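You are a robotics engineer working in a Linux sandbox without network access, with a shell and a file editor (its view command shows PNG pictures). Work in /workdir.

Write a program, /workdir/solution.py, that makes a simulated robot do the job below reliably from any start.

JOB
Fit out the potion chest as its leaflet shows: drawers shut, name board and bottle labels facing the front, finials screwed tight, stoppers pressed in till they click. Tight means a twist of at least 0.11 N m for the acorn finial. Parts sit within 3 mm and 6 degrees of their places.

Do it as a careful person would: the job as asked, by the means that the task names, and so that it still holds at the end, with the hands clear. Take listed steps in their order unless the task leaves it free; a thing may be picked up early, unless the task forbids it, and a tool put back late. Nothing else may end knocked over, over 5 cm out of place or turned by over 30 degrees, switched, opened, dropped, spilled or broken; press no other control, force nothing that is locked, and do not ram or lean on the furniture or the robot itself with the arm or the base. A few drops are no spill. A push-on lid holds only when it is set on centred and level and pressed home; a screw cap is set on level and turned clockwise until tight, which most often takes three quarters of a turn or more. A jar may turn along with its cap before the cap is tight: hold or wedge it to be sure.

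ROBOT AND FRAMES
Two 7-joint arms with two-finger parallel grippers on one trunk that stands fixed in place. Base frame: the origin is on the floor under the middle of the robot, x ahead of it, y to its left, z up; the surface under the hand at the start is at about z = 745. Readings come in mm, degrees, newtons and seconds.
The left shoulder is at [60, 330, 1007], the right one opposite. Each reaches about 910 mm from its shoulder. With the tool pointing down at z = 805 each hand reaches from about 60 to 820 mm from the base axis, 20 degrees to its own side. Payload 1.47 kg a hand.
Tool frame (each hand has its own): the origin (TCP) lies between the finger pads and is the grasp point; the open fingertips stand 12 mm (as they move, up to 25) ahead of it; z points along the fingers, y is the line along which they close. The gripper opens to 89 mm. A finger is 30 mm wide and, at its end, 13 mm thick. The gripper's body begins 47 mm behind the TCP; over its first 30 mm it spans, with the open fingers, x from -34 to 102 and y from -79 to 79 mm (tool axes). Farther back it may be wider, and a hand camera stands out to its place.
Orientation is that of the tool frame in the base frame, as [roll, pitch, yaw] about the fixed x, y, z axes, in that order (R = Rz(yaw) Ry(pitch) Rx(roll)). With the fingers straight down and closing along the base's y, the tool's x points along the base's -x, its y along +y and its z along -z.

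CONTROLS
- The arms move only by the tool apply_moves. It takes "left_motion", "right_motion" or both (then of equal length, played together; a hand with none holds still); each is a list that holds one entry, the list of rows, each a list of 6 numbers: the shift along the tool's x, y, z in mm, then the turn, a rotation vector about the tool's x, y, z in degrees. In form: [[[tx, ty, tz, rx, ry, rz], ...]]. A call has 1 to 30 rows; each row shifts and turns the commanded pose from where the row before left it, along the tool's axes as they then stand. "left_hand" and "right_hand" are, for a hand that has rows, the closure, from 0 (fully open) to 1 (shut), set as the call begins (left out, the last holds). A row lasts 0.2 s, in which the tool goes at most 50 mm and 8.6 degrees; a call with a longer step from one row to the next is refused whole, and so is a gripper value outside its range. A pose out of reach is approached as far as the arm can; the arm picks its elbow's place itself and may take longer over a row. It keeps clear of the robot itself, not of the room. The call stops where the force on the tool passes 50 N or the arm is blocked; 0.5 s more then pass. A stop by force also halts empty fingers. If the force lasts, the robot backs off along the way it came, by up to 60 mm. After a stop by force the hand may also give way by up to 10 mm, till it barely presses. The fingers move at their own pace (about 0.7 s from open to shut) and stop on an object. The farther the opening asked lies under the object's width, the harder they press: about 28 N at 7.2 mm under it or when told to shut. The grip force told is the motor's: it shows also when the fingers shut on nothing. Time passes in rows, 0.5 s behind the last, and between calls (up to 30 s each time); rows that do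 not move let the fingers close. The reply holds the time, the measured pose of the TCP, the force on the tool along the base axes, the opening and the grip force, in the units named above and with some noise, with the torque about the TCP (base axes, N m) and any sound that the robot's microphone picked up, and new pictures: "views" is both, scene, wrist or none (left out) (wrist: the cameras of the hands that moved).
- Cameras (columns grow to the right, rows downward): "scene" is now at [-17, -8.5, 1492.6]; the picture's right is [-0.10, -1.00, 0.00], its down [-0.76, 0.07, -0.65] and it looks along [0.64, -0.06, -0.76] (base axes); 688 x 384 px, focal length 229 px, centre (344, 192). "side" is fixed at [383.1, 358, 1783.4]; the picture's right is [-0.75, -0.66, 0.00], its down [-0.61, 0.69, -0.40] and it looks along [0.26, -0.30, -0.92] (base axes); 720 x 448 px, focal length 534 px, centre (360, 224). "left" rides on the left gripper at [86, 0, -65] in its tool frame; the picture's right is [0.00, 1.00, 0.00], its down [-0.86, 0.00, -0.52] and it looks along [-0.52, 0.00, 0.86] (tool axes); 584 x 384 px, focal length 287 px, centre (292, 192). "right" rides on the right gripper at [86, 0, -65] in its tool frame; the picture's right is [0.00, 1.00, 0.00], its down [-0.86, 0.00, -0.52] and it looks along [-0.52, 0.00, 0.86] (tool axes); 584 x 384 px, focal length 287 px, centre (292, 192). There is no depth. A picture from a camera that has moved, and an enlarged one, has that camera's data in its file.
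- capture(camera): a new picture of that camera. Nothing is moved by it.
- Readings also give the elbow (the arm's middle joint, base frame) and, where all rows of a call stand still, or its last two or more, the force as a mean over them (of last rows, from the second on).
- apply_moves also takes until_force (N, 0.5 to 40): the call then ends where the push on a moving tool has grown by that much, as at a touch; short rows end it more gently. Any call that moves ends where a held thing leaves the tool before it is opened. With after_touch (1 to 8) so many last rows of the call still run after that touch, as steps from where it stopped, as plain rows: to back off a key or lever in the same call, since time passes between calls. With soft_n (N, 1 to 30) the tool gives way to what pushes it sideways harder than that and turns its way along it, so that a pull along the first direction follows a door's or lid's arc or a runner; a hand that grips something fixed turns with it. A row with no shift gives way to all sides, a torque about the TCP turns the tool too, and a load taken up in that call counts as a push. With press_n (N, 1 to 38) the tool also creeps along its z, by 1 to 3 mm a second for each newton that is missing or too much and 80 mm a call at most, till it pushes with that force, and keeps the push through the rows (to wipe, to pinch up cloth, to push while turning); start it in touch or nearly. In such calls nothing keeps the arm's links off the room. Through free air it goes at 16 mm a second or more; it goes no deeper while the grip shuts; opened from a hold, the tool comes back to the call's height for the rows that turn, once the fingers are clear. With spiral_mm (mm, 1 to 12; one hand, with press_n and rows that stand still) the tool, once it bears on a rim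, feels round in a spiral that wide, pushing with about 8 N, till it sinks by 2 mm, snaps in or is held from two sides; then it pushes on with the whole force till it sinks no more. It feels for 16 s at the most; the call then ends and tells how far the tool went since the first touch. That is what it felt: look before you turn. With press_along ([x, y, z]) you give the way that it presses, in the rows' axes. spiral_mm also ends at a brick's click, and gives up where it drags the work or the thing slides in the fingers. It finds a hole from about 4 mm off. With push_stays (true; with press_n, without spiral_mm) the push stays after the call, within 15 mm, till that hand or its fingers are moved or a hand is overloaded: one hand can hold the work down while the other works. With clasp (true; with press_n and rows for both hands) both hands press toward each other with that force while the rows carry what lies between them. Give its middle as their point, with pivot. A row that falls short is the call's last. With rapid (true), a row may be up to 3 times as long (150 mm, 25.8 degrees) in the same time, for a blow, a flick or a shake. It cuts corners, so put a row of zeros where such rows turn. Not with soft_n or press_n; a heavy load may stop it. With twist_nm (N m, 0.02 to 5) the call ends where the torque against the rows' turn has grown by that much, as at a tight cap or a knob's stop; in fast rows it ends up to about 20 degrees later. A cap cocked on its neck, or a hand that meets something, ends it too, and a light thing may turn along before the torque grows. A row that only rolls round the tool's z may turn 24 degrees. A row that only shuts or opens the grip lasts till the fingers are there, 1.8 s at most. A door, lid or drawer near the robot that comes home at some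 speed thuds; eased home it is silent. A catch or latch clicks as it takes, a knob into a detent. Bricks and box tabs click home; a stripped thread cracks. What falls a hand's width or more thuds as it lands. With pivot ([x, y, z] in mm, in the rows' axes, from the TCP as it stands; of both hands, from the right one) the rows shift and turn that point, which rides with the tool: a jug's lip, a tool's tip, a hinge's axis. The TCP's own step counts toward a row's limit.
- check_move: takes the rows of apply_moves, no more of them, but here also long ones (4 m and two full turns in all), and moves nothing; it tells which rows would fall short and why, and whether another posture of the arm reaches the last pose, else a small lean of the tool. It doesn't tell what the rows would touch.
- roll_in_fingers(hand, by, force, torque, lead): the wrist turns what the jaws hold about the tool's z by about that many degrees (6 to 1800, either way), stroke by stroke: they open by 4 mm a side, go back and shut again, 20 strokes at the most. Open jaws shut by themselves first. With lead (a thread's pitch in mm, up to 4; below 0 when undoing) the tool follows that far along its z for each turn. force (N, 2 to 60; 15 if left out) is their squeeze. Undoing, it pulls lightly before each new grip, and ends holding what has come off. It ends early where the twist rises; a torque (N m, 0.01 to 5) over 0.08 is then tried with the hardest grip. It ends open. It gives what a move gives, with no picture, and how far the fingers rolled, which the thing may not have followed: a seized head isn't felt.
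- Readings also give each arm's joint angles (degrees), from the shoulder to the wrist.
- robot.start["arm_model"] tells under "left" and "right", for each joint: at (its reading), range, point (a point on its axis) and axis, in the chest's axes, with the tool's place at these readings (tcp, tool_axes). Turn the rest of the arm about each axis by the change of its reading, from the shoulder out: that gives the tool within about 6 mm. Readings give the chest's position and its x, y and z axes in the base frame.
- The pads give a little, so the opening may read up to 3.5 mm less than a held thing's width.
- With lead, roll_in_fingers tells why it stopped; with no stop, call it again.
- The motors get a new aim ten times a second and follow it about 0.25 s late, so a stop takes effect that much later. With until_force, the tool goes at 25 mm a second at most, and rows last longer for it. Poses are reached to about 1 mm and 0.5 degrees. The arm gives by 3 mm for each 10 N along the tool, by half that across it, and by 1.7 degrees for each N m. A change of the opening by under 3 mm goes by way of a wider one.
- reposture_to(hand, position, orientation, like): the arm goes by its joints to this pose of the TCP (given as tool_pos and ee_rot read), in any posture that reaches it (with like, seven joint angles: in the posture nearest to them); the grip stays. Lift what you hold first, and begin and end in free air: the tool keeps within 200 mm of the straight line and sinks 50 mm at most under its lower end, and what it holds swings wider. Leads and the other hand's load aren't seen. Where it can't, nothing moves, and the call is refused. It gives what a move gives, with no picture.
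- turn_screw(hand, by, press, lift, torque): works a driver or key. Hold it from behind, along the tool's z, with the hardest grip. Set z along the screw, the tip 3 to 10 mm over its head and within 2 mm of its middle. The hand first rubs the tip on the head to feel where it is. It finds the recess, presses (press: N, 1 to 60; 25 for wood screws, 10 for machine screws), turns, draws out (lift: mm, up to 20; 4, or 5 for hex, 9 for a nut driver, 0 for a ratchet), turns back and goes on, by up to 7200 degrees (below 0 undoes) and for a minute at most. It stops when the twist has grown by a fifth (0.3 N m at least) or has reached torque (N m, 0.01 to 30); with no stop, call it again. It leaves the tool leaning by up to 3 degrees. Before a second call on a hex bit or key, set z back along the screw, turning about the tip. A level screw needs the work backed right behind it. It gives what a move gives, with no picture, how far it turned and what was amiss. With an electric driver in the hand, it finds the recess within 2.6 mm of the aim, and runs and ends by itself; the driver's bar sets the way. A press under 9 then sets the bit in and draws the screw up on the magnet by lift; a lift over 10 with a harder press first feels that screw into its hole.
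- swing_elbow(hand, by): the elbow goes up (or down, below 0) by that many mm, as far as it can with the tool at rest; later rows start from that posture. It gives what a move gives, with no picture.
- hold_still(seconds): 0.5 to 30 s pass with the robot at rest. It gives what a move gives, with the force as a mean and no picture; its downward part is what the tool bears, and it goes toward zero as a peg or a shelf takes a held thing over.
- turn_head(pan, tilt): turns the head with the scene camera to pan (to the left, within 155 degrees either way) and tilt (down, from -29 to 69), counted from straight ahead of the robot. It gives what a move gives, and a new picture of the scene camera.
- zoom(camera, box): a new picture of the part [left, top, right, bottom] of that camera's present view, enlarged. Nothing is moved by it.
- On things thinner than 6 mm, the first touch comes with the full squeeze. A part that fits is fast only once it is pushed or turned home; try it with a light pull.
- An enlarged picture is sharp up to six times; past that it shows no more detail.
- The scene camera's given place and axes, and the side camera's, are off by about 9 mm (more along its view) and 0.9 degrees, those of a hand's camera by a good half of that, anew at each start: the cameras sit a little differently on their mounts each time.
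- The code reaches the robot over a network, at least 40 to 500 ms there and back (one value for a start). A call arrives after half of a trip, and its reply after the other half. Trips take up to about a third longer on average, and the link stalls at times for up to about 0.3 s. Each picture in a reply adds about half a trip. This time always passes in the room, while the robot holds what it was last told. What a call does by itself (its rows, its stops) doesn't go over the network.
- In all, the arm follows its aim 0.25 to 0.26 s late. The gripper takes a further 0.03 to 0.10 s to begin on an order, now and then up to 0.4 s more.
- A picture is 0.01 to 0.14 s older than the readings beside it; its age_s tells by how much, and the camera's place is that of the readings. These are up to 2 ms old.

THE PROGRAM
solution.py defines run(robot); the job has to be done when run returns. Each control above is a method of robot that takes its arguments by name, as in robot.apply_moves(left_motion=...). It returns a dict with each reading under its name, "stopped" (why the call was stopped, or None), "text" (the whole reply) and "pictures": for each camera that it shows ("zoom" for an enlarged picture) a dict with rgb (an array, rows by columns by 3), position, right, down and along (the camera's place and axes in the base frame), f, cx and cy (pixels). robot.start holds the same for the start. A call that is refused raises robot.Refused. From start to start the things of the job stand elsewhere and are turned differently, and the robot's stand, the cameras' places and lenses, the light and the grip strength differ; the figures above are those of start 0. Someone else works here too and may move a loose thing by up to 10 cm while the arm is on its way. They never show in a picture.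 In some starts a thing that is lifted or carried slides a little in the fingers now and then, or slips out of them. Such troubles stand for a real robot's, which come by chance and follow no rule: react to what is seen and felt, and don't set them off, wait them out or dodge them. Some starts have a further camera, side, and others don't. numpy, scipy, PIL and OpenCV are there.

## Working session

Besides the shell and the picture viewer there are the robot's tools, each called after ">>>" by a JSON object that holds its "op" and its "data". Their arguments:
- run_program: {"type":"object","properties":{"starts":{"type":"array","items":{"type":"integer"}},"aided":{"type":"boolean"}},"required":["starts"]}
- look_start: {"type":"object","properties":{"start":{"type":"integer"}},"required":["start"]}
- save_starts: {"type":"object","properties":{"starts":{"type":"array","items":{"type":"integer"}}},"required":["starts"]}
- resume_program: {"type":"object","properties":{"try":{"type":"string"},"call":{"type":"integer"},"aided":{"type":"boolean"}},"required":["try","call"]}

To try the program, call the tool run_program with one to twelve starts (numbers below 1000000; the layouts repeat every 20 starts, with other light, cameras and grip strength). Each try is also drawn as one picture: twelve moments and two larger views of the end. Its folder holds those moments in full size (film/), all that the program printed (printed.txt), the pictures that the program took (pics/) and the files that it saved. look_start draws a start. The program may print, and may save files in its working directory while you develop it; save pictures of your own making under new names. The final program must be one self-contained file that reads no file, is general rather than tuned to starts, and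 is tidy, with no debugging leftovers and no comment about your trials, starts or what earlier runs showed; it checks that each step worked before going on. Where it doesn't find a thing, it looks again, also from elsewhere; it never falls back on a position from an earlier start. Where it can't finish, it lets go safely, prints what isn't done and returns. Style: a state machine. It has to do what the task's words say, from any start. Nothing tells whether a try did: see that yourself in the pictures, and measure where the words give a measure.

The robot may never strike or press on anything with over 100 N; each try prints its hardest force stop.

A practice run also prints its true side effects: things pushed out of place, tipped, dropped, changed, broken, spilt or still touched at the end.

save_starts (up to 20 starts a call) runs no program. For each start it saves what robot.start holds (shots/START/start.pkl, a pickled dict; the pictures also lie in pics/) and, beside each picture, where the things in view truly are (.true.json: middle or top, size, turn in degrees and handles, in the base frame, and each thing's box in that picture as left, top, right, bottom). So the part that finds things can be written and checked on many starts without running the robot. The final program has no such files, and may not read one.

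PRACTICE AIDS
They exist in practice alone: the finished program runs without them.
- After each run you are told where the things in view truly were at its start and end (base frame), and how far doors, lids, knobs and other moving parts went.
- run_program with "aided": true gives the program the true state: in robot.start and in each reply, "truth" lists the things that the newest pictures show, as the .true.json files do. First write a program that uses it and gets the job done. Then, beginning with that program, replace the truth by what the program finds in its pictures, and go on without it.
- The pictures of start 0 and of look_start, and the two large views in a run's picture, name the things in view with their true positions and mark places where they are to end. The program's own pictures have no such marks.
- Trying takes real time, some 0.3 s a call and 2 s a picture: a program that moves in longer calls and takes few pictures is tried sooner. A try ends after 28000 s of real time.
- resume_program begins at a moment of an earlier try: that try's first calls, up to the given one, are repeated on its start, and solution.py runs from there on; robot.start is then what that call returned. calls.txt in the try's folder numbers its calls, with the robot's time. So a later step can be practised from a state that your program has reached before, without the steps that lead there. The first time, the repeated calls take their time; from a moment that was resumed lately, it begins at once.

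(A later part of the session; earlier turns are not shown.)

```bash
cd /workdir; pkill -f t27.py; cat src/j_job.py
```

```text
# ----------------------------------------------------------------------- job

# For the first pictures: the tool's places, for the left hand, in the base frame.
OVERVIEWS = ((320, 180, 1140), (430, 230, 1140), (240, 160, 1180))
# For a camera's calibration: the last joint's angle, the lean and the distance of each picture.
TOUR = ((-150, 25, 230), (-150, -10, 320), (-75, 0, 210), (0, 0, 260), (75, 20, 230), (150, 0, 210))
# For a search: points in the project board's axes.
SEARCH_POINTS = ((0, 0), (-170, 0), (170, 0), (-170, 110), (170, 110), (-200, -100), (200, -100))
# Where a part that meets a rim is tried next, across its way.
PROBES = [np.zeros(2), *oval(1.3, 1.3, 6), *oval(2.6, 2.6, 8)]

# How far a fit may shift and turn a thing: in the tool's axes, in the chest's and in the base frame.
IN_HAND, SLIDING = (2, 0.7, 0.03, 0.1, 0.3, 0.3), (5, 0.7, 5, 0.3, 8, 3)
EDGE_ON, FACE_ON = (0.03, 0.7, 0.03, 0.1, 0.03, 0.3), (6, 0.03, 6, 0.03, 8, 0.03)
IN_SEAT, IN_SOCKET, ASKEW = (0.6, 0.6, 0.6, 0.5, 0.5, 5), (2, 2, 0.3, 1, 1, 5), (0.6, 0.6, 0.6, 3, 3, 8)
AS_SEEN, FROM_AFAR = (20, 20, 1, 0.3, 0.3, 20), (15, 15, 15, 1, 1, 1)
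TOUCH = 3.0
FINIAL_TORQUE, FINIAL_PITCH = 0.17, 1.25
MOST_TROUBLES = 40


class State(Enum):
    SURVEY = auto()
    CALIBRATE = auto()
    SEARCH = auto()
    CHOOSE = auto()
    APPROACH = auto()
    GRASP = auto()
    DRAG = auto()
    LIFT = auto()
    SET_DOWN = auto()
    ALIGN = auto()
    INSERT = auto()
    SLOT = auto()
    SHUT = auto()
    SCREW = auto()
    PRESS = auto()
    CHECK = auto()
    INSPECT = auto()
    RECOVER = auto()
    GIVE_UP = auto()
    FINISH = auto()
    END = auto()


class Job:
    """The state machine: each state is the method of its name, which gives the next state."""

    def __init__(self, robot):
        self.robot, self.scene = robot, Scene()
        self.hands = [Hand(robot, side) for side in ("left", "right")]
        self.hand, self.part, self.plan = self.hands[0], None, None
        self.surveyed, self.calibrated, self.troubles = False, [], 0
        self.onlooker = None    # the hand that last measured the chest from its front

    def run(self, state=State.SURVEY):
        while state is not State.END:
            try:
                state = getattr(self, state.name.lower())()
            except (Trouble, self.robot.Refused) as trouble:
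                print(f"{state.name.lower()}: {trouble}")
                self.troubles += 1
                state = {State.GIVE_UP: State.FINISH, State.FINISH: State.END}.get(
                    state, State.RECOVER if self.troubles < MOST_TROUBLES else State.GIVE_UP)

    # Helpers

    def other(self, hand):
        return self.hands[hand is self.hands[0]]

    def park(self, hand):
        if length(hand.tool[:3, 3] - parking(hand)[:3, 3]) > 20:
            self.hand = hand
            travel(self.scene, hand, parking(hand))

    def use(self, hand):
        """Makes a hand the working one, with the other out of its way."""
        self.park(self.other(hand))
        self.hand = hand

    def look_at(self, point, heading, distance):
        """A view of a point by the working hand, as nearly along a heading as its wrist allows, or None."""
        hand = self.hand
        wrists = sorted(range(-160, 161, 20),
                        key=lambda wrist: abs(wrap(hand.bearing(point) - hand.sign * wrist + 180 - heading)))
        for wrist, lean in product(wrists, (15, 0)):
            tool = vantage(self.scene, hand, point, wrist, lean, distance)
            if tool is not None:
                travel(self.scene, hand, tool)
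                return hand.look()
        return None

    def front_view(self, point, distance):
        """A view of a point of the chest from its front, which also corrects the chest's pose."""
        self.hand.open(FULL_OPENING)
        view = self.look_at(point, yaw_of(self.scene.chest.where) + 90, distance)
        if view is None:
            raise Trouble("the chest cannot be brought into view")
        self.sight_chest(view)
        self.onlooker = self.hand
        return view

    def touch_board(self):
        """The project board's height, felt with the fingertips at a bare spot, or None."""
        scene, hand = self.scene, self.hand
        hand.shut()
        doubts, level = 0, None
        for spot in chain(*(free_spots(scene, hand.shoulder + (400, 200 * hand.sign, 0), room)[::3] for room in (60, 42))):
            tool = pointing_down(spot + (fingertip_reach(0) + 20) * UP, hand.bearing(spot) + 90 * hand.sign)
            if effort(scene, hand, [raised(tool, HOVER), tool], 0, scene.obstacles()) < 0.5:
                travel(scene, hand, raised(tool, HOVER))
                if doubts < 6 and not scene.bare(spot, hand.look()):
                    doubts += 1
                    continue
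                felt = hand.move(tool, step=5, until_force=TOUCH) and not hand.shift(-45 * UP, step=2, until_force=TOUCH)
                if felt:
                    hand.shift(-0.7 * UP)
                    level = hand.tool[2, 3] - fingertip_reach(0)
                hand.move(raised(tool, HOVER))
                if felt:
                    break
        hand.open(FULL_OPENING)
        return level

    def sight_chest(self, view):
        """Corrects the chest's pose from a view."""
        scene, chest = self.scene, self.scene.chest
        score, where = best_of(scene.fit(chest, scene.resting(chest, chest.where), [view], reach, AS_SEEN, turns=False)
                               for reach in (3, 10))
        if score < PRESENT:
            chest.seen = False
            raise Trouble("the chest is not where it was")
        scene.place(chest, where)

    def sight_load(self, view):
        """Corrects, from its own camera's view, how the working hand holds its part."""
        hand, part = self.hand, self.part
        if part.kind is Kind.NAME_BOARD:
            hand.regard(self.scene.fit(part, part.where, [view], 3, EDGE_ON, hand.tool, turns=False)[1])
            return
        slack = np.add(IN_HAND, (0, 0, 0, 0, 0, 5 * (part.kind is Kind.BOTTLE and not hand.grasp.sideways)))
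        score, where = self.scene.fit_either(part, view, (part.where, slack), (part.where, SLIDING), hand.tool)
        if score < PRESENT / 2:
            raise Trouble(f"the {part.name} does not sit in the fingers as it did")
        hand.regard(where)

    def sight_name_board(self):
        """Corrects how the name board hangs over the chest from the head, as its hand's camera sees only its edge."""
        scene, hand, part, chest = self.scene, self.hand, self.part, self.scene.chest
        view = head_view(self.robot, apply(chest.where, (0, 0, 130)), 260)
        seen = judge(chest.shape, [chest.where], [view], (), 50)[2]
        for reach in (12, 4):
            view.nominal = chest.where @ inverse(seen) @ view.nominal
            score, seen = scene.fit(chest, chest.where, [view], reach, FROM_AFAR, turns=False)
        view.nominal = chest.where @ inverse(seen) @ view.nominal
        pitches = [hand.tool @ pose(turn=(0, pitch, 0)) @ hand.hold for pitch in range(-20, 21, 4)]
        guess = judge(part.shape, pitches, [view], scene.around(part), 0)[2]
        own_score, where = scene.fit(part, guess, [view], 10, FACE_ON, hand.tool, turns=False)
        if score > PRESENT and own_score > LIKELY:
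            hand.regard(where)

    def sight_others(self, view):
        """Notes which of the things on the board have left their places."""
        scene = self.scene
        for other in scene.things(self.part, *scene.fittings()):
            agreement, share = scene.in_sight(other, view)
            if share > 0.7 and agreement < 0:
                scene.update(other, [view])

    def seat(self):
        """The pose that the part in hand is to take; from above, its height is better known by touch than by sight."""
        seat, host = self.scene.chest.where @ self.plan.seat, self.part.host
        if self.part.kind is not Kind.DRAWER:
            seat[2, 3] = self.scene.level + self.plan.seat[2, 3]
        if host:
            seat[:2, 3] = apply(host.where, BOTTLE_HEIGHT * UP)[:2]
        return seat

    def tool_for(self, where):
        """The tool's pose that puts the part in hand at a pose."""
        return where @ inverse(self.hand.hold)

    def outside(self):
        """How far out from its seat, along its way, the part is."""
        return (inverse(self.seat()) @ self.part.where)[:3, 3] @ self.part.way

    def let_go(self, rise):
        hand = self.hand
        hand.open(hand.opening + SPARE_OPENING + 2)
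        hand.shift(rise * UP)

    def sight_fitting(self, part, view, slack=None, turns=False):
        """Corrects the pose of a part that the chest bears; gives whether the view shows it there."""
        chest, out = self.scene.chest.where, np.r_[np.abs(part.way), 0, 0, 0]
        firm, loose = slack or IN_SEAT + 2 * out, 6 * out + (IN_SEAT if part.kind is Kind.DRAWER else ASKEW)
        score, where = self.scene.fit_either(part, view, (chest @ part.seat, firm), (part.where, loose), chest, turns)
        if score > PRESENT:
            self.scene.place(part, where)
        return score > PRESENT

    # States

    def survey(self):
        """Finds the project board and the things on it, roughly, and feels its height."""
        scene = self.scene
        for x, y, z in OVERVIEWS:
            views = []
            for hand in self.hands:
                tool = pointing_down((x, -y * hand.sign, z), 180)
                hand.reposture(tool, hand.posture(tool))
                views.append(hand.look())
            if scene.find_board(views):
                for least, view, part in product((SURE, LIKELY), views[::-1], [scene.chest] + scene.parts):
                    if not part.seen:
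                        scene.update(part, [view], least=least)
            if scene.chest.seen and len(scene.missing()) < 6:
                break
        else:
            print("the chest and its parts were not found")
            return State.GIVE_UP
        levels = []
        for hand in self.hands:
            self.use(hand)
            levels += filter(None, [self.touch_board()])
        if not levels:
            raise Trouble("the project board was not felt")
        scene.set_level(np.mean(levels) if np.ptp(levels) < 1.5 else min(levels))
        self.surveyed = True
        return State.CALIBRATE

    def calibrate(self):
        """Learns how the next hand's camera sits on its mount."""
        scene = self.scene
        self.use(next(hand for hand in self.hands[::-1] if hand not in self.calibrated))
        point = apply(scene.board.where, (70 * self.hand.sign - 60, 0, 25))
        tools = [vantage(scene, self.hand, point, *stand) for stand in TOUR]
        views = []
        for tool in tools:
            if tool is not None:
                travel(scene, self.hand, tool)
                views.append(self.hand.look())
        scene.calibrate(self.hand.eye, views)
        self.calibrated.append(self.hand)
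        return State.CHOOSE

    def search(self):
        """Looks for the things whose places are not known, from one side after the other."""
        scene = self.scene
        last = [part.middle for part in scene.missing() if part.where is not None][:1]
        points = last + [apply(scene.board.where, (u, v, 25)) for u, v in SEARCH_POINTS]
        for heading, point in product((0, 180, 90, -90), points):
            if not self.hand.load:
                self.use(min(self.hands, key=lambda hand: length(hand.shoulder - point) - 100 * (hand is self.hand)))
                self.hand.open(FULL_OPENING)
            view = self.look_at(point, heading, 300)
            for part in scene.missing() if view else []:
                scene.update(part, [view], least=LIKELY if heading else SURE)
            if not scene.missing():
                return State.CHOOSE
        print("not found:", ", ".join(part.name for part in scene.missing()))
        return State.GIVE_UP

    def choose(self):
        """Picks the leaflet's next part, or the chest where that has to be moved first, and plans for it."""
        scene = self.scene
        waiting = [part for part in scene.parts if not part.done]
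        if len(self.calibrated) < 2:
            return State.CALIBRATE if self.surveyed else State.SURVEY
        if scene.missing():
            return State.SEARCH
        if not waiting:
            return State.INSPECT
        step = [part for part in waiting if part.kind is waiting[0].kind]
        if self.hand.load:
            self.part.tries += 1
            regrasp = self.part.tries % 3 == 0 and self.part.kind is not Kind.NAME_BOARD
            again = not regrasp and plan_part(scene, [self.hand], self.part)
            self.plan = again or plan_rest(scene, self.hand)
            return State.SET_DOWN if self.plan.seat is None else State.ALIGN
        ajar = [part for part in step if part.kind is Kind.DRAWER and part.in_chest is not None]
        if ajar:
            self.part, self.plan = ajar[0], plan_push(scene, self.hands, ajar[0])
        else:
            drag = plan_chest(scene, self.hands) if step[0].kind in (Kind.DRAWER, Kind.NAME_BOARD) else None
            plans = chain([(scene.chest, drag)], ((part, plan_part(scene, self.hands, part)) for part in step))
            self.part, self.plan = next((entry for entry in plans if entry[1]), None) or make_room(scene, self.hands, step[0])
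        self.part.tries += 1
        if not self.plan or self.part.tries > MOST_TRIES:
            print(f"there is no way to fit the {step[0].name}")
            return State.GIVE_UP
        return State.SHUT if ajar else State.APPROACH

    def approach(self):
        """Brings the open hand over the thing, and makes sure that it is still there."""
        scene, part, grasp = self.scene, self.part, self.plan.grasp
        self.use(self.plan.hand)
        hand, expected = self.hand, self.plan.start
        scene.place(part, expected)
        if part.kind is Kind.DRAWER and self.plan.seat is not None and self.onlooker is not hand:
            self.front_view(apply(self.seat(), part.shape.middle), 190)
        room = clearance(scene, expected @ grasp.tool, grasp.width + SPARE_OPENING, scene.obstacles(part))
        hand.open(grasp.width + np.clip(2 * room, SPARE_OPENING, 24))
        travel(scene, hand, raised(expected @ grasp.tool, HOVER))
        view = hand.look()
        if part.in_chest is not None:
            self.sight_chest(view)
            return State.GRASP
        if not scene.update(part, [view], turns=part.kind in (Kind.DRAWER, Kind.BOTTLE) and not part.fallen):
            raise Trouble(f"the {part.name} is not where it was")
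        self.sight_others(view)
        if part.fallen:
            part.spin_towards(expected)
        elif part.round:
            part.where = upright(part.where[:3, 3], yaw_of(expected))
        elif part.kind is Kind.BOTTLE and apply(inverse(part.where), view.camera[:3, 3])[1] > -25:
            part.spin_towards(spun(expected, 120))      # its label is out of sight: look for it farther on
        shift, turn = difference(expected, part.where)
        in_reach = taking(scene, hand, grasp, part.where, scene.obstacles(part)) < np.inf
        return State.GRASP if in_reach and length(shift) < 12 and length(turn) < 12 and not scene.missing() else State.CHOOSE

    def grasp(self):
        """Lowers the fingers round the thing, centres them and shuts them."""
        scene, hand, part, grasp = self.scene, self.hand, self.part, self.plan.grasp
        hand.move(raised(part.where @ grasp.tool, HOVER))
        if not hand.move(part.where @ grasp.tool, step=5, until_force=TOUCH):
            raise Trouble(f"the fingers met something on their way down to the {part.name}")
        score, where = scene.fit(part, part.where, [hand.look()], 4, turns=False)
        if score < PRESENT:
            part.seen = False
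            raise Trouble(f"the {part.name} is not between the fingers")
        scene.place(part, where)
        hand.settle(where @ grasp.tool, 0.7, UP * (not part.fallen))
        hand.shut()
        if abs(hand.opening - grasp.width) > (7 if part.fallen else 4):
            part.seen = False
            raise Trouble(f"the fingers did not shut on the {part.name} as they should")
        hand.take(part)
        if part.round and part.in_chest is not None and self.outside() < part.entry - 2.5:
            return State.SCREW if part.kind is Kind.FINIAL else State.PRESS
        part.in_chest = None
        return State.DRAG if part is scene.chest else State.LIFT

    def drag(self):
        """Slides the chest over the board."""
        scene, hand = self.scene, self.hand
        arrived = hand.follow([self.tool_for(where) for where in drag_path(scene, self.plan.spot)], until_force=15)
        scene.place(scene.chest, scene.resting(scene.chest, scene.chest.where))
        self.let_go(HOVER)
        self.sight_chest(hand.look())
        self.onlooker = None
        if not arrived:
            raise Trouble("the chest caught on something")
        return State.CHOOSE

    def lift(self):
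        """Lifts the part clear, and sees how it is held."""
        if not self.hand.shift(HOVER * UP, step=5, until_force=12):
            raise Trouble(f"the {self.part.name} is stuck")
        self.sight_load(self.hand.look())
        return State.SET_DOWN if self.plan.seat is None else State.ALIGN

    def set_down(self):
        """Stands the part on the board, to be taken again another way."""
        scene, hand, part, spot = self.scene, self.hand, self.part, self.plan.spot
        travel(scene, hand, self.tool_for(raised(spot, HOVER)))
        view = hand.look()
        self.sight_load(view)
        self.sight_others(view)
        if not hand.move(self.tool_for(raised(spot, 5)), step=5, until_force=TOUCH):
            raise Trouble(f"the {part.name} met something on its way down")
        hand.settle(self.tool_for(raised(spot, 3)), 1.0)
        hand.shift(-8 * UP, step=1, until_force=TOUCH)
        scene.place(part, scene.resting(part, part.where))
        self.let_go(HOVER)
        return State.CHOOSE

    def align(self):
        """Carries the part to the chest and lines it up with its seat, measuring both in the same pictures."""
        scene, hand, part = self.scene, self.hand, self.part
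        travel(scene, hand, self.tool_for(part.stops(self.seat())[0]))
        for stop in (0, 1):
            view = hand.look()
            if stop == 0 or part.kind is not Kind.DRAWER:
                self.sight_chest(view)
            if part.kind is Kind.NAME_BOARD:
                self.sight_name_board()
            self.sight_load(view)
            if part.host and not self.sight_fitting(part.host, view, IN_SOCKET):
                raise Trouble(f"the {part.host.name} is not in its socket")
            if stop == 0:
                hand.move(self.tool_for(part.stops(self.seat())[0]))
                if not hand.move(self.tool_for(part.stops(self.seat())[1]), step=5, until_force=TOUCH):
                    raise Trouble(f"the {part.name} met something on its way to the chest")
        return State.SLOT if part.kind is Kind.NAME_BOARD else State.INSERT

    def insert(self):
        """Pushes the part in along its way; where it meets a rim, tries again a little to the side."""
        scene, hand, part, seat = self.scene, self.hand, self.part, self.seat()
        across, hand.sounds = np.array([(1, 0, 0), np.cross(part.way, (1, 0, 0))]), ""
        for probe in PROBES:
            line = seat @ pose(probe @ across)
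            hand.settle(self.tool_for(part.out(line, part.entry + 2.5)), 0.45, seat[:3, :3] @ part.way)
            goal = part.out(line, part.short - (0 if part.kind is Kind.DRAWER else 3))
            hand.move(self.tool_for(goal), step=1.5, until_force=TOUCH + 1)
            if self.outside() < part.entry - 2.5:
                break
            hand.move(self.tool_for(part.out(line, part.entry + 2.5)))
        else:
            raise Trouble(f"the {part.name} does not go in")
        for _ in range(4):
            if self.outside() < part.short + 1.2:
                break
            hand.move(self.tool_for(part.out(part.where, part.short - 2 - self.outside())), step=1.5, until_force=TOUCH + 1)
        if self.outside() > part.short + 3.5:
            raise Trouble(f"the {part.name} sticks on its way in")
        part.in_chest = inverse(scene.chest.where) @ part.where
        if part.kind is Kind.FINIAL and not hand.grasp.sideways:
            return State.SCREW
        if part.kind is Kind.STOPPER:
            return State.PRESS
        self.let_go(HOVER)
        if part.kind is not Kind.DRAWER:
            return State.CHOOSE if part.kind is Kind.FINIAL else State.CHECK
        self.plan = plan_push(scene, [hand, self.other(hand)], part)
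        return State.SHUT

    def slot(self):
        """Lowers the name board between the posts, swaying it at first so that both of its ends find their slots."""
        hand, part, seat = self.hand, self.part, self.seat()

        def higher_end():
            """An end that rests on a post only tips the board in the fingers, so this is seen rather than felt."""
            self.sight_name_board()
            return apply(inverse(seat) @ part.where, [(-85, 0, 0), (85, 0, 0)])[:, 2].max()

        for sway in (1.4, 2.0, 2.6, 2.0):
            hand.settle(self.tool_for(part.out(seat, part.entry + 2)), 0.45)
            hand.follow([self.tool_for(part.out(seat, part.entry) @ step) for step in swaying(sway)], until_force=10)
            if higher_end() < part.entry - 3:
                break
            hand.shift(10 * UP)
        else:
            raise Trouble("the name board does not go into its slots")
        for _ in range(4):
            hand.move(self.tool_for(part.out(seat, self.outside())), step=1.5)
            hand.move(self.tool_for(part.out(seat, -2)), step=1.5, until_force=7)
            if higher_end() < 4:
                part.in_chest = inverse(self.scene.chest.where) @ part.where
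                self.let_go(HOVER)
                return State.CHECK
        raise Trouble("the name board sticks on its way in")

    def shut(self):
        """Pushes the drawer home by its knob, with the shut fingers."""
        self.use(self.plan.hand)
        scene, hand, part, push, seat = self.scene, self.hand, self.part, self.plan.grasp.tool, self.seat()
        hand.shut()
        travel(scene, hand, raised(self.plan.start, HOVER) @ push)
        if not hand.move(self.plan.start @ push, step=5, until_force=TOUCH):
            raise Trouble(f"the fingers met something before the {part.name}")
        hand.move(part.out(seat, 6) @ push, step=4, until_force=TOUCH + 1)
        hand.move(part.out(seat, -5) @ push, step=1, until_force=TOUCH + 1)
        left = apply(inverse(seat) @ hand.tool @ inverse(push), (0, 0, 0)) @ part.way
        scene.place(part, part.out(seat, left if left > 4 else 0))
        hand.move(part.out(part.where, 12) @ push, step=10)
        hand.shift(HOVER * UP)
        return State.CHECK

    def screw(self):
        """Rolls the finial down its stud till it is tight."""
        scene, hand, part = self.scene, self.hand, self.part
        for _ in range(6):
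            hand.roll(720, force=15, torque=FINIAL_TORQUE, lead=FINIAL_PITCH)
            if hand.stopped:
                break
        tight = "torque asked" in hand.stopped
        scene.place(part, scene.chest.where @ self.plan.seat)
        hand.shift(50 * UP)
        if not tight:
            raise Trouble(f"the {part.name} does not tighten")
        return State.CHECK

    def press(self):
        """Presses the stopper till it clicks, harder where it does not."""
        hand, part = self.hand, self.part
        for force in (8, 15, 25):
            hand.shift(-10 * UP, step=1, until_force=force)
            clicked = "snap" in hand.sounds or "click" in hand.sounds
            if clicked:
                break
        self.scene.place(part, self.seat())
        self.let_go(45)
        if not clicked and part.tries < 3:
            raise Trouble(f"the {part.name} did not click")
        return State.CHECK

    def check(self):
        """Looks from the chest's front whether the part sits in its place."""
        part = self.part
        if not self.sight_fitting(part, self.front_view(part.middle, 190), turns=part.kind is not Kind.DRAWER):
            part.seen, part.in_chest = False, None
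            raise Trouble(f"the {part.name} is not in the chest")
        if not part.seated:
            raise Trouble(f"the {part.name} does not sit in its place")
        part.done = True
        return State.CHOOSE

    def inspect(self):
        """Looks the whole chest over, one half after the other, for a part that has left its place since."""
        scene = self.scene
        for side in (-1, 1):
            view = self.front_view(apply(scene.chest.where, (50 * side, 0, 110)), 240)
            for part in [part for part in scene.parts if side * part.seat[0, 3] >= 0]:
                if not (self.sight_fitting(part, view) and part.seated):
                    self.part, part.done = part, False
                    part.tries += 1
                    return State.CHECK if part.tries <= MOST_TRIES else State.GIVE_UP
        return State.FINISH

    def recover(self):
        """Backs the hand away from what went wrong; it keeps a part that is free to come along."""
        scene, hand = self.scene, self.hand
        part = hand.load
        if part and part.way != (0, 0, 1) and gap(scene.chest.where, bounds(scene.chest.shape), apply(part.where, part.shape.corners)) < 5:
            hand.move(self.tool_for(part.out(part.where, part.entry + 8 - self.outside())), step=3, until_force=10)
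        if part is scene.chest or part and part.in_chest is not None:
            self.let_go(0)
        elif not part and hand.opening < 80:
            hand.open(hand.opening + 12)
        if clearance(scene, hand.tool, hand.opening, scene.obstacles(hand.load), hand.load, hand.hold) < 30:
            higher, _ = lifted(hand, hand.tool, hand.tool[2, 3] + 60) or (raised(hand.tool, 60), None)
            if not hand.move(higher, step=5, until_force=12):
                self.let_go(60)
        return State.CHOOSE

    def give_up(self):
        """Stands what the working hand still holds on the board."""
        if self.hand.load:
            self.plan = plan_rest(self.scene, self.hand)
            self.set_down()
        return State.FINISH

    def finish(self):
        """Tells what is not done and takes the hands clear."""
        waiting = [part.name for part in self.scene.parts if not part.done]
        print("not done: " + ", ".join(waiting) if waiting else "the chest is fitted out")
        if self.hand.load:
            self.hand.shift(-300 * UP, step=5, until_force=TOUCH)
            self.let_go(HOVER)
        self.park(self.hand)
        return State.END
```

```bash
cd /workdir; cat src/f_parts.py src/h_paths.py
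```

```text
# --------------------------------------------------------------------- parts

class Kind(Enum):
    CHEST = auto()
    DRAWER = auto()
    NAME_BOARD = auto()
    FINIAL = auto()
    BOTTLE = auto()
    STOPPER = auto()


@dataclass(eq=False)
class Grasp:
    """A way to hold a part: the tool's pose in the part's axes, and the width between the pads."""
    tool: np.ndarray
    width: float

    @property
    def sideways(self):
        return tilt_of(self.tool) < 140


@dataclass(eq=False, kw_only=True)
class Part(Body):
    """A loose thing and its part in the job."""
    name: str
    kind: Kind
    grasps: list                    # the best first
    period: int = 360               # its outline, without label or knob, repeats after this turn
    seat: np.ndarray = None         # its place, in the chest's axes
    way: tuple = (0, 0, 1)          # the direction from the seat out of the chest
    entry: float = 0.0              # how far out along the way it first meets the chest
    short: float = 0.0              # how far out along the way the hand that brings it stops
    waist: float = None             # the height at which it is pinched to stand it up again
    host: Body = None               # the part that it sits in
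    seen: bool = False
    in_chest: np.ndarray = None     # its pose in the chest's axes, while the chest bears it
    done: bool = False
    tries: int = 0

    @property
    def round(self):
        return self.kind in (Kind.FINIAL, Kind.STOPPER)

    @property
    def fallen(self):
        return tilt_of(self.where) > 45

    @property
    def seated(self):
        """Whether it is all the way in, and straight; sideways its seat holds it."""
        off = apply(self.in_chest, self.shape.middle) - apply(self.seat, self.shape.middle)
        angle = tilt_of(self.in_chest) if self.round else length(rotation_of(self.in_chest))
        return abs(off @ self.way) < 2.7 and length(off) < 4 and angle < 4.5

    @property
    def seats(self):
        """The poses in which it may be seated; a stopper's keep the hand's camera in front of the name board."""
        angles = (0, 10, -10, 20, 30, -30, -20, 60, -60)
        return [spun(self.seat, angle) for angle in angles] if self.host else self.spins(self.seat)

    def spins(self, where):
        """The poses that cannot be told from this one."""
        return [spun(where, angle) for angle in (range(0, 360, 30) if self.round and tilt_of(where) < 45 else [0])]

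    def spin_towards(self, where):
        """Takes, of the poses with the same outline, the one nearest to this."""
        spins = (spun(self.where, angle) for angle in range(0, 360, self.period))
        self.where = min(spins, key=lambda spin: length(difference(spin, where)[1]))

    def rightings(self):
        """Grasps of the part on its side, from above, by which a hand that leans far over can stand it up."""
        down = unit(-self.where[2, :3] * (1, 1, 0))
        depth, width = (self.shape.corners @ down).max(), np.ptp(self.shape.corners @ np.cross(down, UP))
        yaw, grasps = np.degrees(np.arctan2(down[1], down[0])), []
        for lean in (80, 70, 90, 60) if self.round else (60, 50, 70, 90):
            bite = (depth - 1.5 - FINGER_HALF * np.cos(np.radians(lean))) / np.sin(np.radians(lean))
            for turn, side in ((0, -1), (180, 1)):
                grasps += pinches(self.waist * UP, width, min(bite, 10), [yaw + turn], [side * lean])
        return grasps

    def out(self, seat, distance):
        """The pose at a distance out from a seat, along the part's way."""
        return seat @ pose(distance * np.array(self.way))

    def stops(self, seat):
        """Where the part waits with the chest in its hand's view, where it is lined up, and where its hand stops."""
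        lookout = raised(self.out(seat, self.entry + 10), 85 if self.kind is Kind.DRAWER else 15)
        return [lookout, self.out(seat, self.entry + 4), self.out(seat, self.short)]


def pinches(point, width, bite, yaws, leans=(0,)):
    """Grasps of a point of a part, with the fingertips reaching past it by bite."""
    back = pose((0, 0, bite - fingertip_reach(width)))
    return [Grasp(pointing_down(point, yaw, lean) @ back, width) for lean in leans for yaw in yaws]


def chest_part():
    grasps = [grasp for lean in (0, 15, -15, 50, -50) for yaws, width in (((0, 180), 17.9), ((-90, 90), 21.0))
              for x in (POST_X, -POST_X) for grasp in pinches((x, POST_Y, 146 - abs(lean) / 3), width, 10, yaws, [lean])]
    return Part(chest_shape(), name="chest", kind=Kind.CHEST, grasps=grasps)


def kit_parts():
    """The parts in the order in which the leaflet fits them."""
    drawers = [Part(drawer_shape(colour), name=f"{colour} drawer", kind=Kind.DRAWER, period=180,
                    grasps=pinches((0, -30, 25), 55.7, 10.5, [-90]) + pinches((0, -29, 25), 55.7, 10.5, [90], [-15]),
                    seat=pose((bay * BAY_PITCH, BAY_BACK - DRAWER_HALF[1], BAY_FLOOR + 0.4)),
                    way=(0, -1, 0), entry=BAY_BACK - BAY_FRONT, short=38)
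               for bay, colour in enumerate(("pink", "cream", "blue"), -1)]
    name_board = Part(name_board_shape(), name="name board", kind=Kind.NAME_BOARD, period=180,
                      grasps=[grasp for lean in (0, 15, -15) for x, z in ((0, 43), (30, 41), (-30, 41), (50, 38), (-50, 38))
                              for grasp in pinches((x, 0, z), 4.9, 10, (0, 180), [lean])],
                      seat=pose((0, POST_Y, SLOT_FLOOR)), entry=POST_TOP - SLOT_FLOOR)
    finials = [Part(finial_shape(), name=f"{name} finial", kind=Kind.FINIAL,
                    grasps=pinches((0, 0, 11), 25.5, 4.5, [-90]) + pinches((0, 0, 19), 24.5, 3.5, [-90]),
                    seat=pose((x, POST_Y, POST_TOP)), entry=STUD_TOP - POST_TOP, short=7, waist=17)
               for name, x in (("left", -STUD_X), ("right", STUD_X))]
    bottles = [Part(bottle_shape(colour), name=f"{colour} bottle", kind=Kind.BOTTLE, period=period,
                    grasps=pinches((0, 0, 66), 19.6, 10, (-90, -80, -100, -70, -110), (0, 12)),
                    seat=pose((x, SOCKET_Y, SOCKET_FLOOR)), entry=CHEST_TOP - SOCKET_FLOOR, waist=38)
               for (colour, (_, _, x)), period in zip(BOTTLES.items(), (90, 15, 60, 180))]
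    stoppers = [Part(stopper_shape(), name=f"{bottle.name}'s stopper", kind=Kind.STOPPER, host=bottle,
                     grasps=pinches((0, 0, 18), 21, 5, [-90]) + pinches((0, 0, 18), 20.5, 2.5, [-90]),
                     seat=raised(bottle.seat, BOTTLE_HEIGHT - PLUG_LENGTH), entry=PLUG_LENGTH, waist=18)
                for bottle in bottles]
    return drawers + [name_board] + finials + bottles + stoppers


# --------------------------------------------------------------------- paths

CLUTTER_HEIGHT = 70


def clearance(scene, tool, opening, points, load=None, hold=None):
    """The room that the gripper, and what it holds, has to the points and to the board."""
    pieces = [(tool, gripper_boxes(opening))] + ([(tool @ hold, bounds(load.shape))] if load else [])
    return min(min(gap(frame, boxes, points), lowest(frame, boxes) - scene.ground(frame[:3, 3])) for frame, boxes in pieces)


def arm_room(scene, hand, joints, points):
    """The room that the wrist and the forearm have to the points, and to what else may lie on the table."""
    middles = hand.forearm(joints)
    near = points[points[:, 2] > middles[:, 2].min() - ARM_RADIUS - 40]
    return cdist(middles, near).min(initial=middles[:, 2].min() - scene.level - CLUTTER_HEIGHT) - ARM_RADIUS


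def lifted(hand, tool, height):
    """The pose raised to a height, and drawn in to the shoulder or turned as far as the arm needs, with its posture."""
    tool = raised(tool, max(height - tool[2, 3], 0))
    inwards = unit((hand.shoulder - tool[:3, 3]) * (1, 1, 0))
    for distance, turn in product(range(0, 120, 15), (0, 8, -8, 16, -16)):
        drawn = nudged(tool, distance * inwards, turn * UP)
        joints = hand.posture(drawn)
        if joints is not None:
            return drawn, joints
    return None


def travel(scene, hand, goal):
    """Takes the hand to a pose in free air, by the lowest way on which it clears everything."""
    final = hand.posture(goal)
    if final is None:
        raise Trouble(f"the {hand.side} hand cannot reach its place")
    points = scene.obstacles(hand.load)

    def room(joints):
        """The room that the arm has in a posture, and the tool's place seen from above."""
        tool = hand.chain(joints)[0]
        return min(clearance(scene, tool, hand.opening, points, hand.load, hand.hold),
                   arm_room(scene, hand, joints, points)), tool[:2, 3]

    def clear(first, last, margin):
        """Whether a leg keeps the margin, or above a tight end as much room as that end has."""
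        count = int(np.abs((last - first) * (6, 6, 4, 4, 3, 3, 1)).max() / 8) + 2
        return all(there >= min(margin, *(least - 3 + 0.1 * length(place - end) for least, end in ends))
                   for there, place in map(room, np.linspace(first, last, count)[1:-1]))

    def stairs(tool, height):
        heights = np.linspace(tool[2, 3], height, max(int((height - tool[2, 3] + 95) / 100), 0) + 1)
        return [lifted(hand, tool, step) for step in heights[1:]]

    ends = [room(hand.joints), room(final)]
    for margin, height in product((15, 5), np.arange(min(hand.tool[2, 3], goal[2, 3]), scene.level + 420, 20)):
        stops = stairs(hand.tool, height) + stairs(goal, height)[::-1] + [(goal, final)]
        if any(stop is None for stop in stops):
            continue
        postures = [hand.joints] + [joints for _, joints in stops]
        if all(clear(first, last, margin) for first, last in zip(postures, postures[1:])):
            for tool, joints in stops:
                if abs(joints[0] - hand.joints[0]) > 55:
                    halfway = (joints + hand.joints) / 2
                    hand.reposture(hand.chain(halfway)[0], halfway)
                hand.reposture(tool, joints)
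            return
    raise Trouble(f"there is no clear way for the {hand.side} hand")


def swaying(sway):
    """Poses of the name board that sink past the posts' tops while each of its ends sways to a beat of its own."""
    beats = np.arange(1, 61)
    width = sway * np.interp(beats, (0, 35, 54, 60), (0.2, 1, 1, 0))
    along, left, right = 0.6 * width * np.sin(0.45 * beats), width * np.sin(0.7 * beats), width * np.sin(0.95 * beats)
    return [upright((x, (first + last) / 2, 1.5 - 0.15 * beat), np.degrees((last - first) / (2 * POST_X)))
            for beat, x, first, last in zip(beats, along, left, right)]


def parking(hand):
    """Where an idle hand waits, beside its own shoulder."""
    return pointing_down(hand.shoulder + (270, -160 * hand.sign, 90), 100 * hand.sign)


def vantage(scene, hand, point, wrist, lean, distance):
    """A pose, clear of everything, from which the hand's camera looks at a point; wrist is its last joint's angle."""
    points = scene.obstacles(hand.load)
    turn = pointing_down((0, 0, 0), hand.bearing(point) - hand.sign * wrist, lean)
    for farther in range(0, 200, 25):
        tool = pose(point - apply(turn @ hand.camera, (0, 0, distance + farther))) @ turn
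        if hand.posture(tool) is not None and clearance(scene, tool, hand.opening, points) > 35:
            return tool
    return None
```

```bash
cd /workdir; cat src/e_hand.py; cat src/c_models.py
```

```text
# ---------------------------------------------------------------------- arms

FULL_OPENING = 88.9
FULL_STRETCH, WRIST_LIMIT, LEAN_BACK_LIMIT = 638, 166, -60
WRIST_BACK, WRIST_OFFSET, ARM_RADIUS = 247, 76, 60
SWINGS = (0, 35, -35, 65, -65)


class Trouble(Exception):
    """A step did not go as planned."""


def pointing_down(place, yaw, lean=0.0):
    """A tool pose with the camera towards yaw; a lean tips the gripper's body towards the camera's side."""
    return upright(place, yaw) @ pose(turn=(0, lean, 0)) @ pose(turn=(180, 0, 0))


class Hand:
    """One arm with its gripper and camera, and the part that it holds."""

    def __init__(self, robot, side):
        self.robot, self.side, self.sign = robot, side, 1 if side == "right" else -1
        self.eye, self.sounds = Eye(), ""
        self.load, self.origin, self.hold, self.held_width = None, None, None, 0.0
        self.read(robot.start)
        self.camera = inverse(self.tool) @ camera_of(robot.start["pictures"][side])
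        self.view(robot.start)

        model = robot.start["arm_model"][side]
        trunk = framed(robot.start["chest position"], robot.start["chest axes"])
        self.rest, self.rest_joints = trunk @ framed(model["tcp"], model["tool_axes"]), np.array(model["at"])
        self.limits = np.array(model["range"]).T
        self.points, self.axes = apply(trunk, model["point"]), unit(model["axis"] @ trunk[:3, :3].T)
        self.shoulder = self.points[0]
        self.twists = np.zeros((7, 4, 4))
        self.twists[:, :3, :3] = np.cross(np.eye(3), self.axes[:, None])
        self.twists[:, :3, 3] = np.cross(self.points, self.axes)

    def chain(self, joints):
        """The tool's pose at these joint angles, and a point on and the direction of each joint's axis."""
        angles = np.radians(joints - self.rest_joints)[:, None, None]
        links = np.eye(4) + np.sin(angles) * self.twists + (1 - np.cos(angles)) * self.twists @ self.twists
        for index in range(1, 7):
            links[index] = links[index - 1] @ links[index]
        points, axes = (np.einsum("nij,nj->ni", links[:, :3, :3], rows) for rows in (self.points, self.axes))
        return links[6] @ self.rest, points + links[:, :3, 3], axes

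    def forearm(self, joints):
        """Points along the middle of the wrist and of the forearm."""
        tool, points, _ = self.chain(joints)
        return np.vstack([np.linspace(apply(tool, (0, 0, -WRIST_BACK)), points[5], 3), np.linspace(points[5], points[3], 9)])

    def bearing(self, point):
        return np.degrees(np.arctan2(point[1] - self.shoulder[1], point[0] - self.shoulder[0]))

    def solve(self, tool, swing):
        """The joint angles that reach a pose with the third joint at swing, or None."""
        joints = np.array([self.sign * self.bearing(tool[:3, 3]) - swing / 2, 15, swing, 100, 0, 65, 0])
        joints[6] = self.sign * rotation_of(inverse(self.chain(joints)[0]) @ tool)[2]
        free = [0, 1, 3, 4, 5, 6]
        for _ in range(18):
            now, points, axes = self.chain(joints)
            error = np.concatenate(difference(now, tool))
            if np.abs(error).max() < 0.2:
                joints[6] = wrap(joints[6])
                return joints
            slopes = np.c_[np.radians(np.cross(axes, now[:3, 3] - points)), axes][free]
            step = np.linalg.solve(slopes @ slopes.T + 0.002 * np.eye(6), slopes @ error)
            joints[free] += step * min(1, 20 / np.abs(step).max())
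        return None

    def stretch(self, tool):
        """About how far from the shoulder the wrist is when the tool has this pose."""
        flange = apply(tool, (0, 0, -WRIST_BACK)) - self.shoulder
        along = flange @ tool[:3, 2]
        return np.hypot(along, length(flange - along * tool[:3, 2]) - WRIST_OFFSET)

    def at_ease(self, tool):
        """Whether a pose is in reach with some to spare, and without swinging the elbow out."""
        wrist = wrap(self.bearing(tool[:3, 3]) - yaw_of(tool))
        return abs(wrist) < WRIST_LIMIT - 4 and 260 < self.stretch(tool) < FULL_STRETCH - 14

    def reaches(self, tool):
        return self.at_ease(tool) or self.stretch(tool) < FULL_STRETCH - 4 and self.posture(tool) is not None

    def posture(self, tool):
        """Easy joint angles for a pose, with the elbow high and swung outwards no more than needed, or None."""
        if self.stretch(tool) > FULL_STRETCH:
            return None
        for swing in SWINGS:
            joints = self.solve(tool, swing)
            if joints is None or abs(joints[6]) > WRIST_LIMIT or joints[1] < LEAN_BACK_LIMIT or swing * joints[1] < 0:
                continue
            within = ((joints > self.limits[0] + 5) & (joints < self.limits[1] - 5)).all()
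            if within and self.chain(joints)[1][3, 2] > self.shoulder[2] + 40:
                return joints
        return None

    def read(self, reply, aim=None):
        """Takes over a reply's readings; aim is the pose that the tool was sent to."""
        side = self.side
        self.reply, self.stopped = reply, reply.get("stopped") or ""
        turn = Rotation.from_euler("xyz", reply[f"{side}_ee_rot"], degrees=True)
        self.tool = pose(reply[f"{side}_tool_pos"], turn.as_rotvec(degrees=True))
        self.joints, self.opening = np.array(reply[f"{side}_joint angles"]), reply[f"{side}_grip_width"]
        self.sounds += "".join(line for line in reply["text"].splitlines() if "heard" in line)
        self.aim = self.tool if aim is None or self.stopped else aim
        if self.load:
            self.load.where = self.tool @ self.hold
            if self.opening < 0.6 * self.held_width or "held" in self.stopped:
                self.load.seen = False
                name, self.load = self.load.name, None
                raise Trouble(f"the {name} slipped out of the fingers")

    def view(self, reply):
        fingers = Body(finger_shape(round(self.opening)), self.tool)
        return View(reply["pictures"][self.side], self.tool @ self.camera, self.eye, [fingers])

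    def look(self):
        """A picture that is taken at rest, together with the readings."""
        self.follow([self.aim], views="wrist")
        return self.view(self.reply)

    def reposture(self, tool, joints):
        """Takes the arm to a pose by its joints; where the robot declines that, along the same way in guarded steps."""
        angles = Rotation.from_matrix(tool[:3, :3]).as_euler("xyz", degrees=True)
        try:
            self.read(self.robot.reposture_to(hand=self.side, position=tool[:3, 3].tolist(), orientation=angles.tolist(),
                                              like=joints.tolist()), tool)
        except self.robot.Refused:
            stops = [self.aim] + [self.chain(step)[0] for step in np.linspace(self.joints, joints, 12)[1:-1]] + [tool]
            self.follow([step for leg in zip(stops, stops[1:]) for step in between(*leg, 15, 5)], until_force=10)
        if length(self.tool[:3, 3] - tool[:3, 3]) > 8:
            raise Trouble(f"the {self.side} arm was stopped on its way")

    def follow(self, poses, opening=None, wait=0, **options):
        """Moves the tool through the poses; gives False where it was stopped short."""
        steps = [inverse(first) @ last for first, last in zip([self.aim] + poses, poses)]
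        rows = [[*change[:3, 3].tolist(), *rotation_of(change).tolist()] for change in steps] + [[0] * 6] * wait
        if opening is not None:
            options[f"{self.side}_hand"] = float(np.clip(1 - opening / FULL_OPENING, 0, 1))
        for first in range(0, len(rows), 30):
            self.read(self.robot.apply_moves(**{f"{self.side}_motion": [rows[first:first + 30]]}, **options),
                      poses[-1])
            if self.stopped:
                return False
        return True

    def move(self, goal, step=15.0, **options):
        return self.follow(between(self.aim, goal, step, 4), **options)

    def shift(self, offset, **options):
        return self.move(nudged(self.aim, offset), **options)

    def settle(self, goal, tolerance, way=UP):
        """Brings the tool to the goal, across a way, more exactly than one move does, by its readings."""
        shift, turn = difference(self.tool, goal)
        for attempt in range(12):
            if length(shift - 0.8 * (shift @ way) * way) < tolerance + 0.04 * attempt and length(turn) < 0.6 + 0.06 * attempt:
                return
            share = 1.0 if length(shift) > 2 else 0.6
            self.move(nudged(self.aim, share * shift, share * turn), step=5)
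            shift, turn = difference(self.tool, goal)
        if length(shift) > 3:
            raise Trouble(f"the {self.side} hand does not get to its place")

    def open(self, opening):
        self.load = None
        self.move(self.aim, opening=opening, wait=3)

    def shut(self):
        self.move(self.aim, opening=0, wait=4)

    def take(self, body):
        """Notes that the fingers hold a body: where it was taken, its pose in the tool's axes and its width."""
        self.load, self.origin, self.hold, self.held_width = body, body.where, inverse(self.tool) @ body.where, self.opening

    def regard(self, where):
        """Notes where the part in hand is seen to be."""
        self.load.where, self.hold = where, inverse(self.tool) @ where

    @property
    def grasp(self):
        return Grasp(inverse(self.hold), self.held_width)

    def roll(self, angle, **options):
        self.load = None
        self.read(self.robot.roll_in_fingers(hand=self.side, by=angle, **options))


def head_view(robot, point, half_width):
    """An enlarged view, by the head's camera, of what lies round a point."""
    x, y, z = point - robot.start["pictures"]["scene"]["position"]
    pan, tilt = np.degrees([np.arctan2(y, x), np.arctan2(-z, np.hypot(x, y))]).tolist()
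    picture = robot.turn_head(pan=pan, tilt=tilt)["pictures"]["scene"]
    whole = View(picture, camera_of(picture), Eye(), [])
    middle, half = whole.project(point), half_width * whole.scale(point) * whole.size / whole.size[0]
    picture = robot.zoom(camera="scene", box=np.r_[middle - half, middle + half].round().tolist())["pictures"]["zoom"]
    return View(picture, camera_of(picture), Eye(), [])


# ------------------------------------------------------------------- the kit

BOARD_HALF = np.array([310.0, 170.0])
BOARD_THICKNESS, RACK_FLOOR = 9.0, 2.5
BAY_FLOOR, BAY_FRONT, BAY_BACK, BAY_PITCH = 16.4, -45.0, 42.5, 66.25
CHEST_TOP, SOCKET_FLOOR, SOCKET_Y = 76.9, 64.0, -13.15
POST_X, POST_Y, POST_TOP, SLOT_FLOOR = 95.5, 39.0, 189.5, 148.4
STUD_X, STUD_TOP = 97.5, 201.0
DRAWER_HALF = np.array([27.85, 42.8])
KNOB_LENGTH, KNOB_HEIGHT = 15.3, 12.5
BOTTLE_HEIGHT, PLUG_LENGTH = 70.0, 9.3
FINGER_HALF = 15.0

# For each bottle: its outline, its label's half width and its socket's x.
BOTTLES = {
    "purple": (rounded_square(13.43, 2.6), 10.45, -75.0),
    "teal": (oval(15.46, 15.46, 48), 10.45, -25.0),
    "orange": (oval(17.13, 17.13, 6), 7.65, 25.0),
    "red": (oval(17.9, 12.2, 48), 10.4, 75.0),
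}


def chest_shape():
    ceiling = 55.2
    pieces = [("green", box(-108, 108, -47.1, 50.9, 64.1, CHEST_TOP)),
              ("wood", box(-106, 106, BAY_FRONT, 49.4, ceiling, 64.1)),
              ("green", box(-106, 106, BAY_BACK, 49.4, BAY_FLOOR, ceiling)),
              ("green", box(-106, 106, BAY_FRONT, 49.4, 9.4, BAY_FLOOR)),
              ("green", np.vstack([box(-110.3, 110.3, -48.6, 50.9, 0, 6.8), box(-108.8, 108.8, -47.2, 49.9, 0, 9.4)]))]
    for side in (-1, 1):
        pieces += [("green", points * (side, 1, 1)) for points in (
            box(28.65, 37.6, BAY_FRONT, BAY_BACK, BAY_FLOOR, ceiling), box(94.9, 106, BAY_FRONT, BAY_BACK, BAY_FLOOR, ceiling),
            box(85, 106, 30, 47.9, CHEST_TOP, SLOT_FLOOR), box(90, 106, 30, 47.9, SLOT_FLOOR, POST_TOP),
            box(85, 90, 30, 36, SLOT_FLOOR, POST_TOP), box(85, 90, 41.9, 47.9, SLOT_FLOOR, POST_TOP))]
        pieces.append(("gold", lathe((2.9, POST_TOP), (2.9, STUD_TOP - 1), (2, STUD_TOP)) + (side * STUD_X, POST_Y, 0)))
    for outline, _, x in BOTTLES.values():
        mouth = outline + 0.95 * unit(outline)
        pieces.append(("wood", loft(mouth, (1, CHEST_TOP - 0.1), (1, CHEST_TOP + 0.02)) + (x, SOCKET_Y, 0)))
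    return Shape(pieces, spacing=3.0)


def drawer_shape(colour):
    x, y = DRAWER_HALF
    pieces = [(colour, box(-x, x, -y, 5.6 - y, 0, 38)),
              (colour, np.vstack([box(-x, x, y - 7, y - 4, 0, 38), box(1.5 - x, x - 1.5, y - 7, y, 1.5, 36.5)])),
              (colour, box(-x, 3.8 - x, 5.6 - y, y - 7, 0, 38)), (colour, box(x - 3.8, x, 5.6 - y, y - 7, 0, 38)),
              (colour, box(3.8 - x, x - 3.8, 5.6 - y, y - 7, 0, 1)),
              ("wood", box(3.8 - x, x - 3.8, 5.6 - y, y - 7, 1, 3.5))]
    on_front = pose((0, -y, KNOB_HEIGHT), (90, 0, 0))
    pieces += [("gold", apply(on_front, lathe((3.3, 0), (3.3, 10)))),
               ("gold", apply(on_front, lathe((7.2, 10), (7.2, 14), (5.1, KNOB_LENGTH))))]
    return Shape(pieces, spacing=2.0)


def name_board_shape():
    arch = loft(oval(69.7, 17.8, 40)[:21] + (0, 40), (1, -2.4), (1, 2.4))[:, [0, 2, 1]]
    return Shape([("black", box(-89, 89, -2.4, 2.4, 0, 40)), ("black", arch),
                  ("cream", box(-70.1, 70.1, -2.5, -2.3, 6, 37.5))], spacing=2.0)


def bottle_shape(colour):
    outline, half, _ = BOTTLES[colour]
    front = outline[outline[:, 1] < -0.5 * outline[:, 1].max()]
    front = front[np.argsort(front[:, 0])]
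    across = np.linspace(-half, half, 7)
    label = np.c_[across, np.interp(across, *front.T)]
    label = np.vstack([label - (0, 0.15), label[[0, -1]] + (0, 0.3)])
    return Shape([(colour, loft(outline, (1, 0), (1, 47.1), (0.8, 50))), (colour, lathe((11.25, 50), (8.1, 57.7))),
                  (colour, lathe((8.1, 57.7), (9.8, BOTTLE_HEIGHT))), ("cream", loft(label, (1, 20.4), (1, 43.6))),
                  ("black", lathe((6.9, BOTTLE_HEIGHT - 0.1), (6.9, BOTTLE_HEIGHT + 0.02)))])


def finial_shape():
    return Shape([("gold", lathe((10.4, 0), (13, 4), (13, 13.5))),
                  ("gold", lathe((12.2, 13.5), (11.9, 21), (8.5, 28.1), (3.6, 31.7), (1.8, 33)))])


def stopper_shape():
    return Shape([("cork", lathe((9.6, PLUG_LENGTH), (10.45, 10.2), (10.4, 13), (9.9, 22.1), (8, 25.1), (3.2, 26.6))),
                  ("wood", lathe((4.6, 0), (5.85, 1.8), (5.85, PLUG_LENGTH)))])


def board_shape():
    x, y = BOARD_HALF
    return Shape([("board", box(-x, x, -y, y, -BOARD_THICKNESS, 0))], spacing=6.0)


def fixture_shapes():
    """In the project board's axes: the stoppers' rack, the name board's stand and the room that the leaflet takes."""
    rack = Shape([("wood", box(30, 250, -152, -118, 0, 12))], spacing=2.0)
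    stand = Shape([("wood", box(-210, -90, 120, 132, 0, 12)), ("wood", box(-210, -90, 138, 150, 0, 12))], spacing=2.0)
    leaflet = Shape([("grey", np.vstack([box(-480, 40, 200, 420, -9, 0), box(-480, 40, 290, 330, 0, 260)]))], spacing=6.0)
    return rack, stand, leaflet


def fingertip_reach(opening):
    """How far the fingertips stand ahead of the TCP; the finger links swing on an arc."""
    return np.sqrt(55 ** 2 - (opening / 2 - 9) ** 2) - 30.04


def gripper_boxes(opening):
    """The gripper as boxes (x0, x1, y0, y1, z0, z1) in the tool's axes, the fingers first."""
    inner, tip = opening / 2, fingertip_reach(opening)
    one_side = [(-FINGER_HALF, FINGER_HALF, inner, inner + 13, tip - 32, tip), (-18, 18, inner, inner + 22, tip - 50, tip - 32),
                (-20, 20, inner, inner + 35, tip - 70, tip - 50)]
    boxes = [(x0, x1, *sorted((side * y0, side * y1)), z0, z1)
             for x0, x1, y0, y1, z0, z1 in one_side for side in (1, -1)]
    body = [(-30, 30, -52, 52, -84, -47), (-40, 40, -54, 54, -155, -84), (-50, 50, -50, 50, -310, -155)]
    knuckles, plug = (-9, 9, -89, 89, -94, -44), (-57, -30, -20, 20, -124, -81)
    camera = [(66, 112, -21, 21, -104, -56), (34, 100, -12, 12, -135, -88)]
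    return np.array(boxes + body + [knuckles, plug] + camera, float)


@lru_cache(maxsize=None)
def finger_shape(opening):
    """The fingers as the hand's own camera sees them."""
    grown = gripper_boxes(opening)[:6] + (-1, 1, -0.3, 0.3, -1, 1)
    return Shape([("black", box(*limits)) for limits in grown])
```

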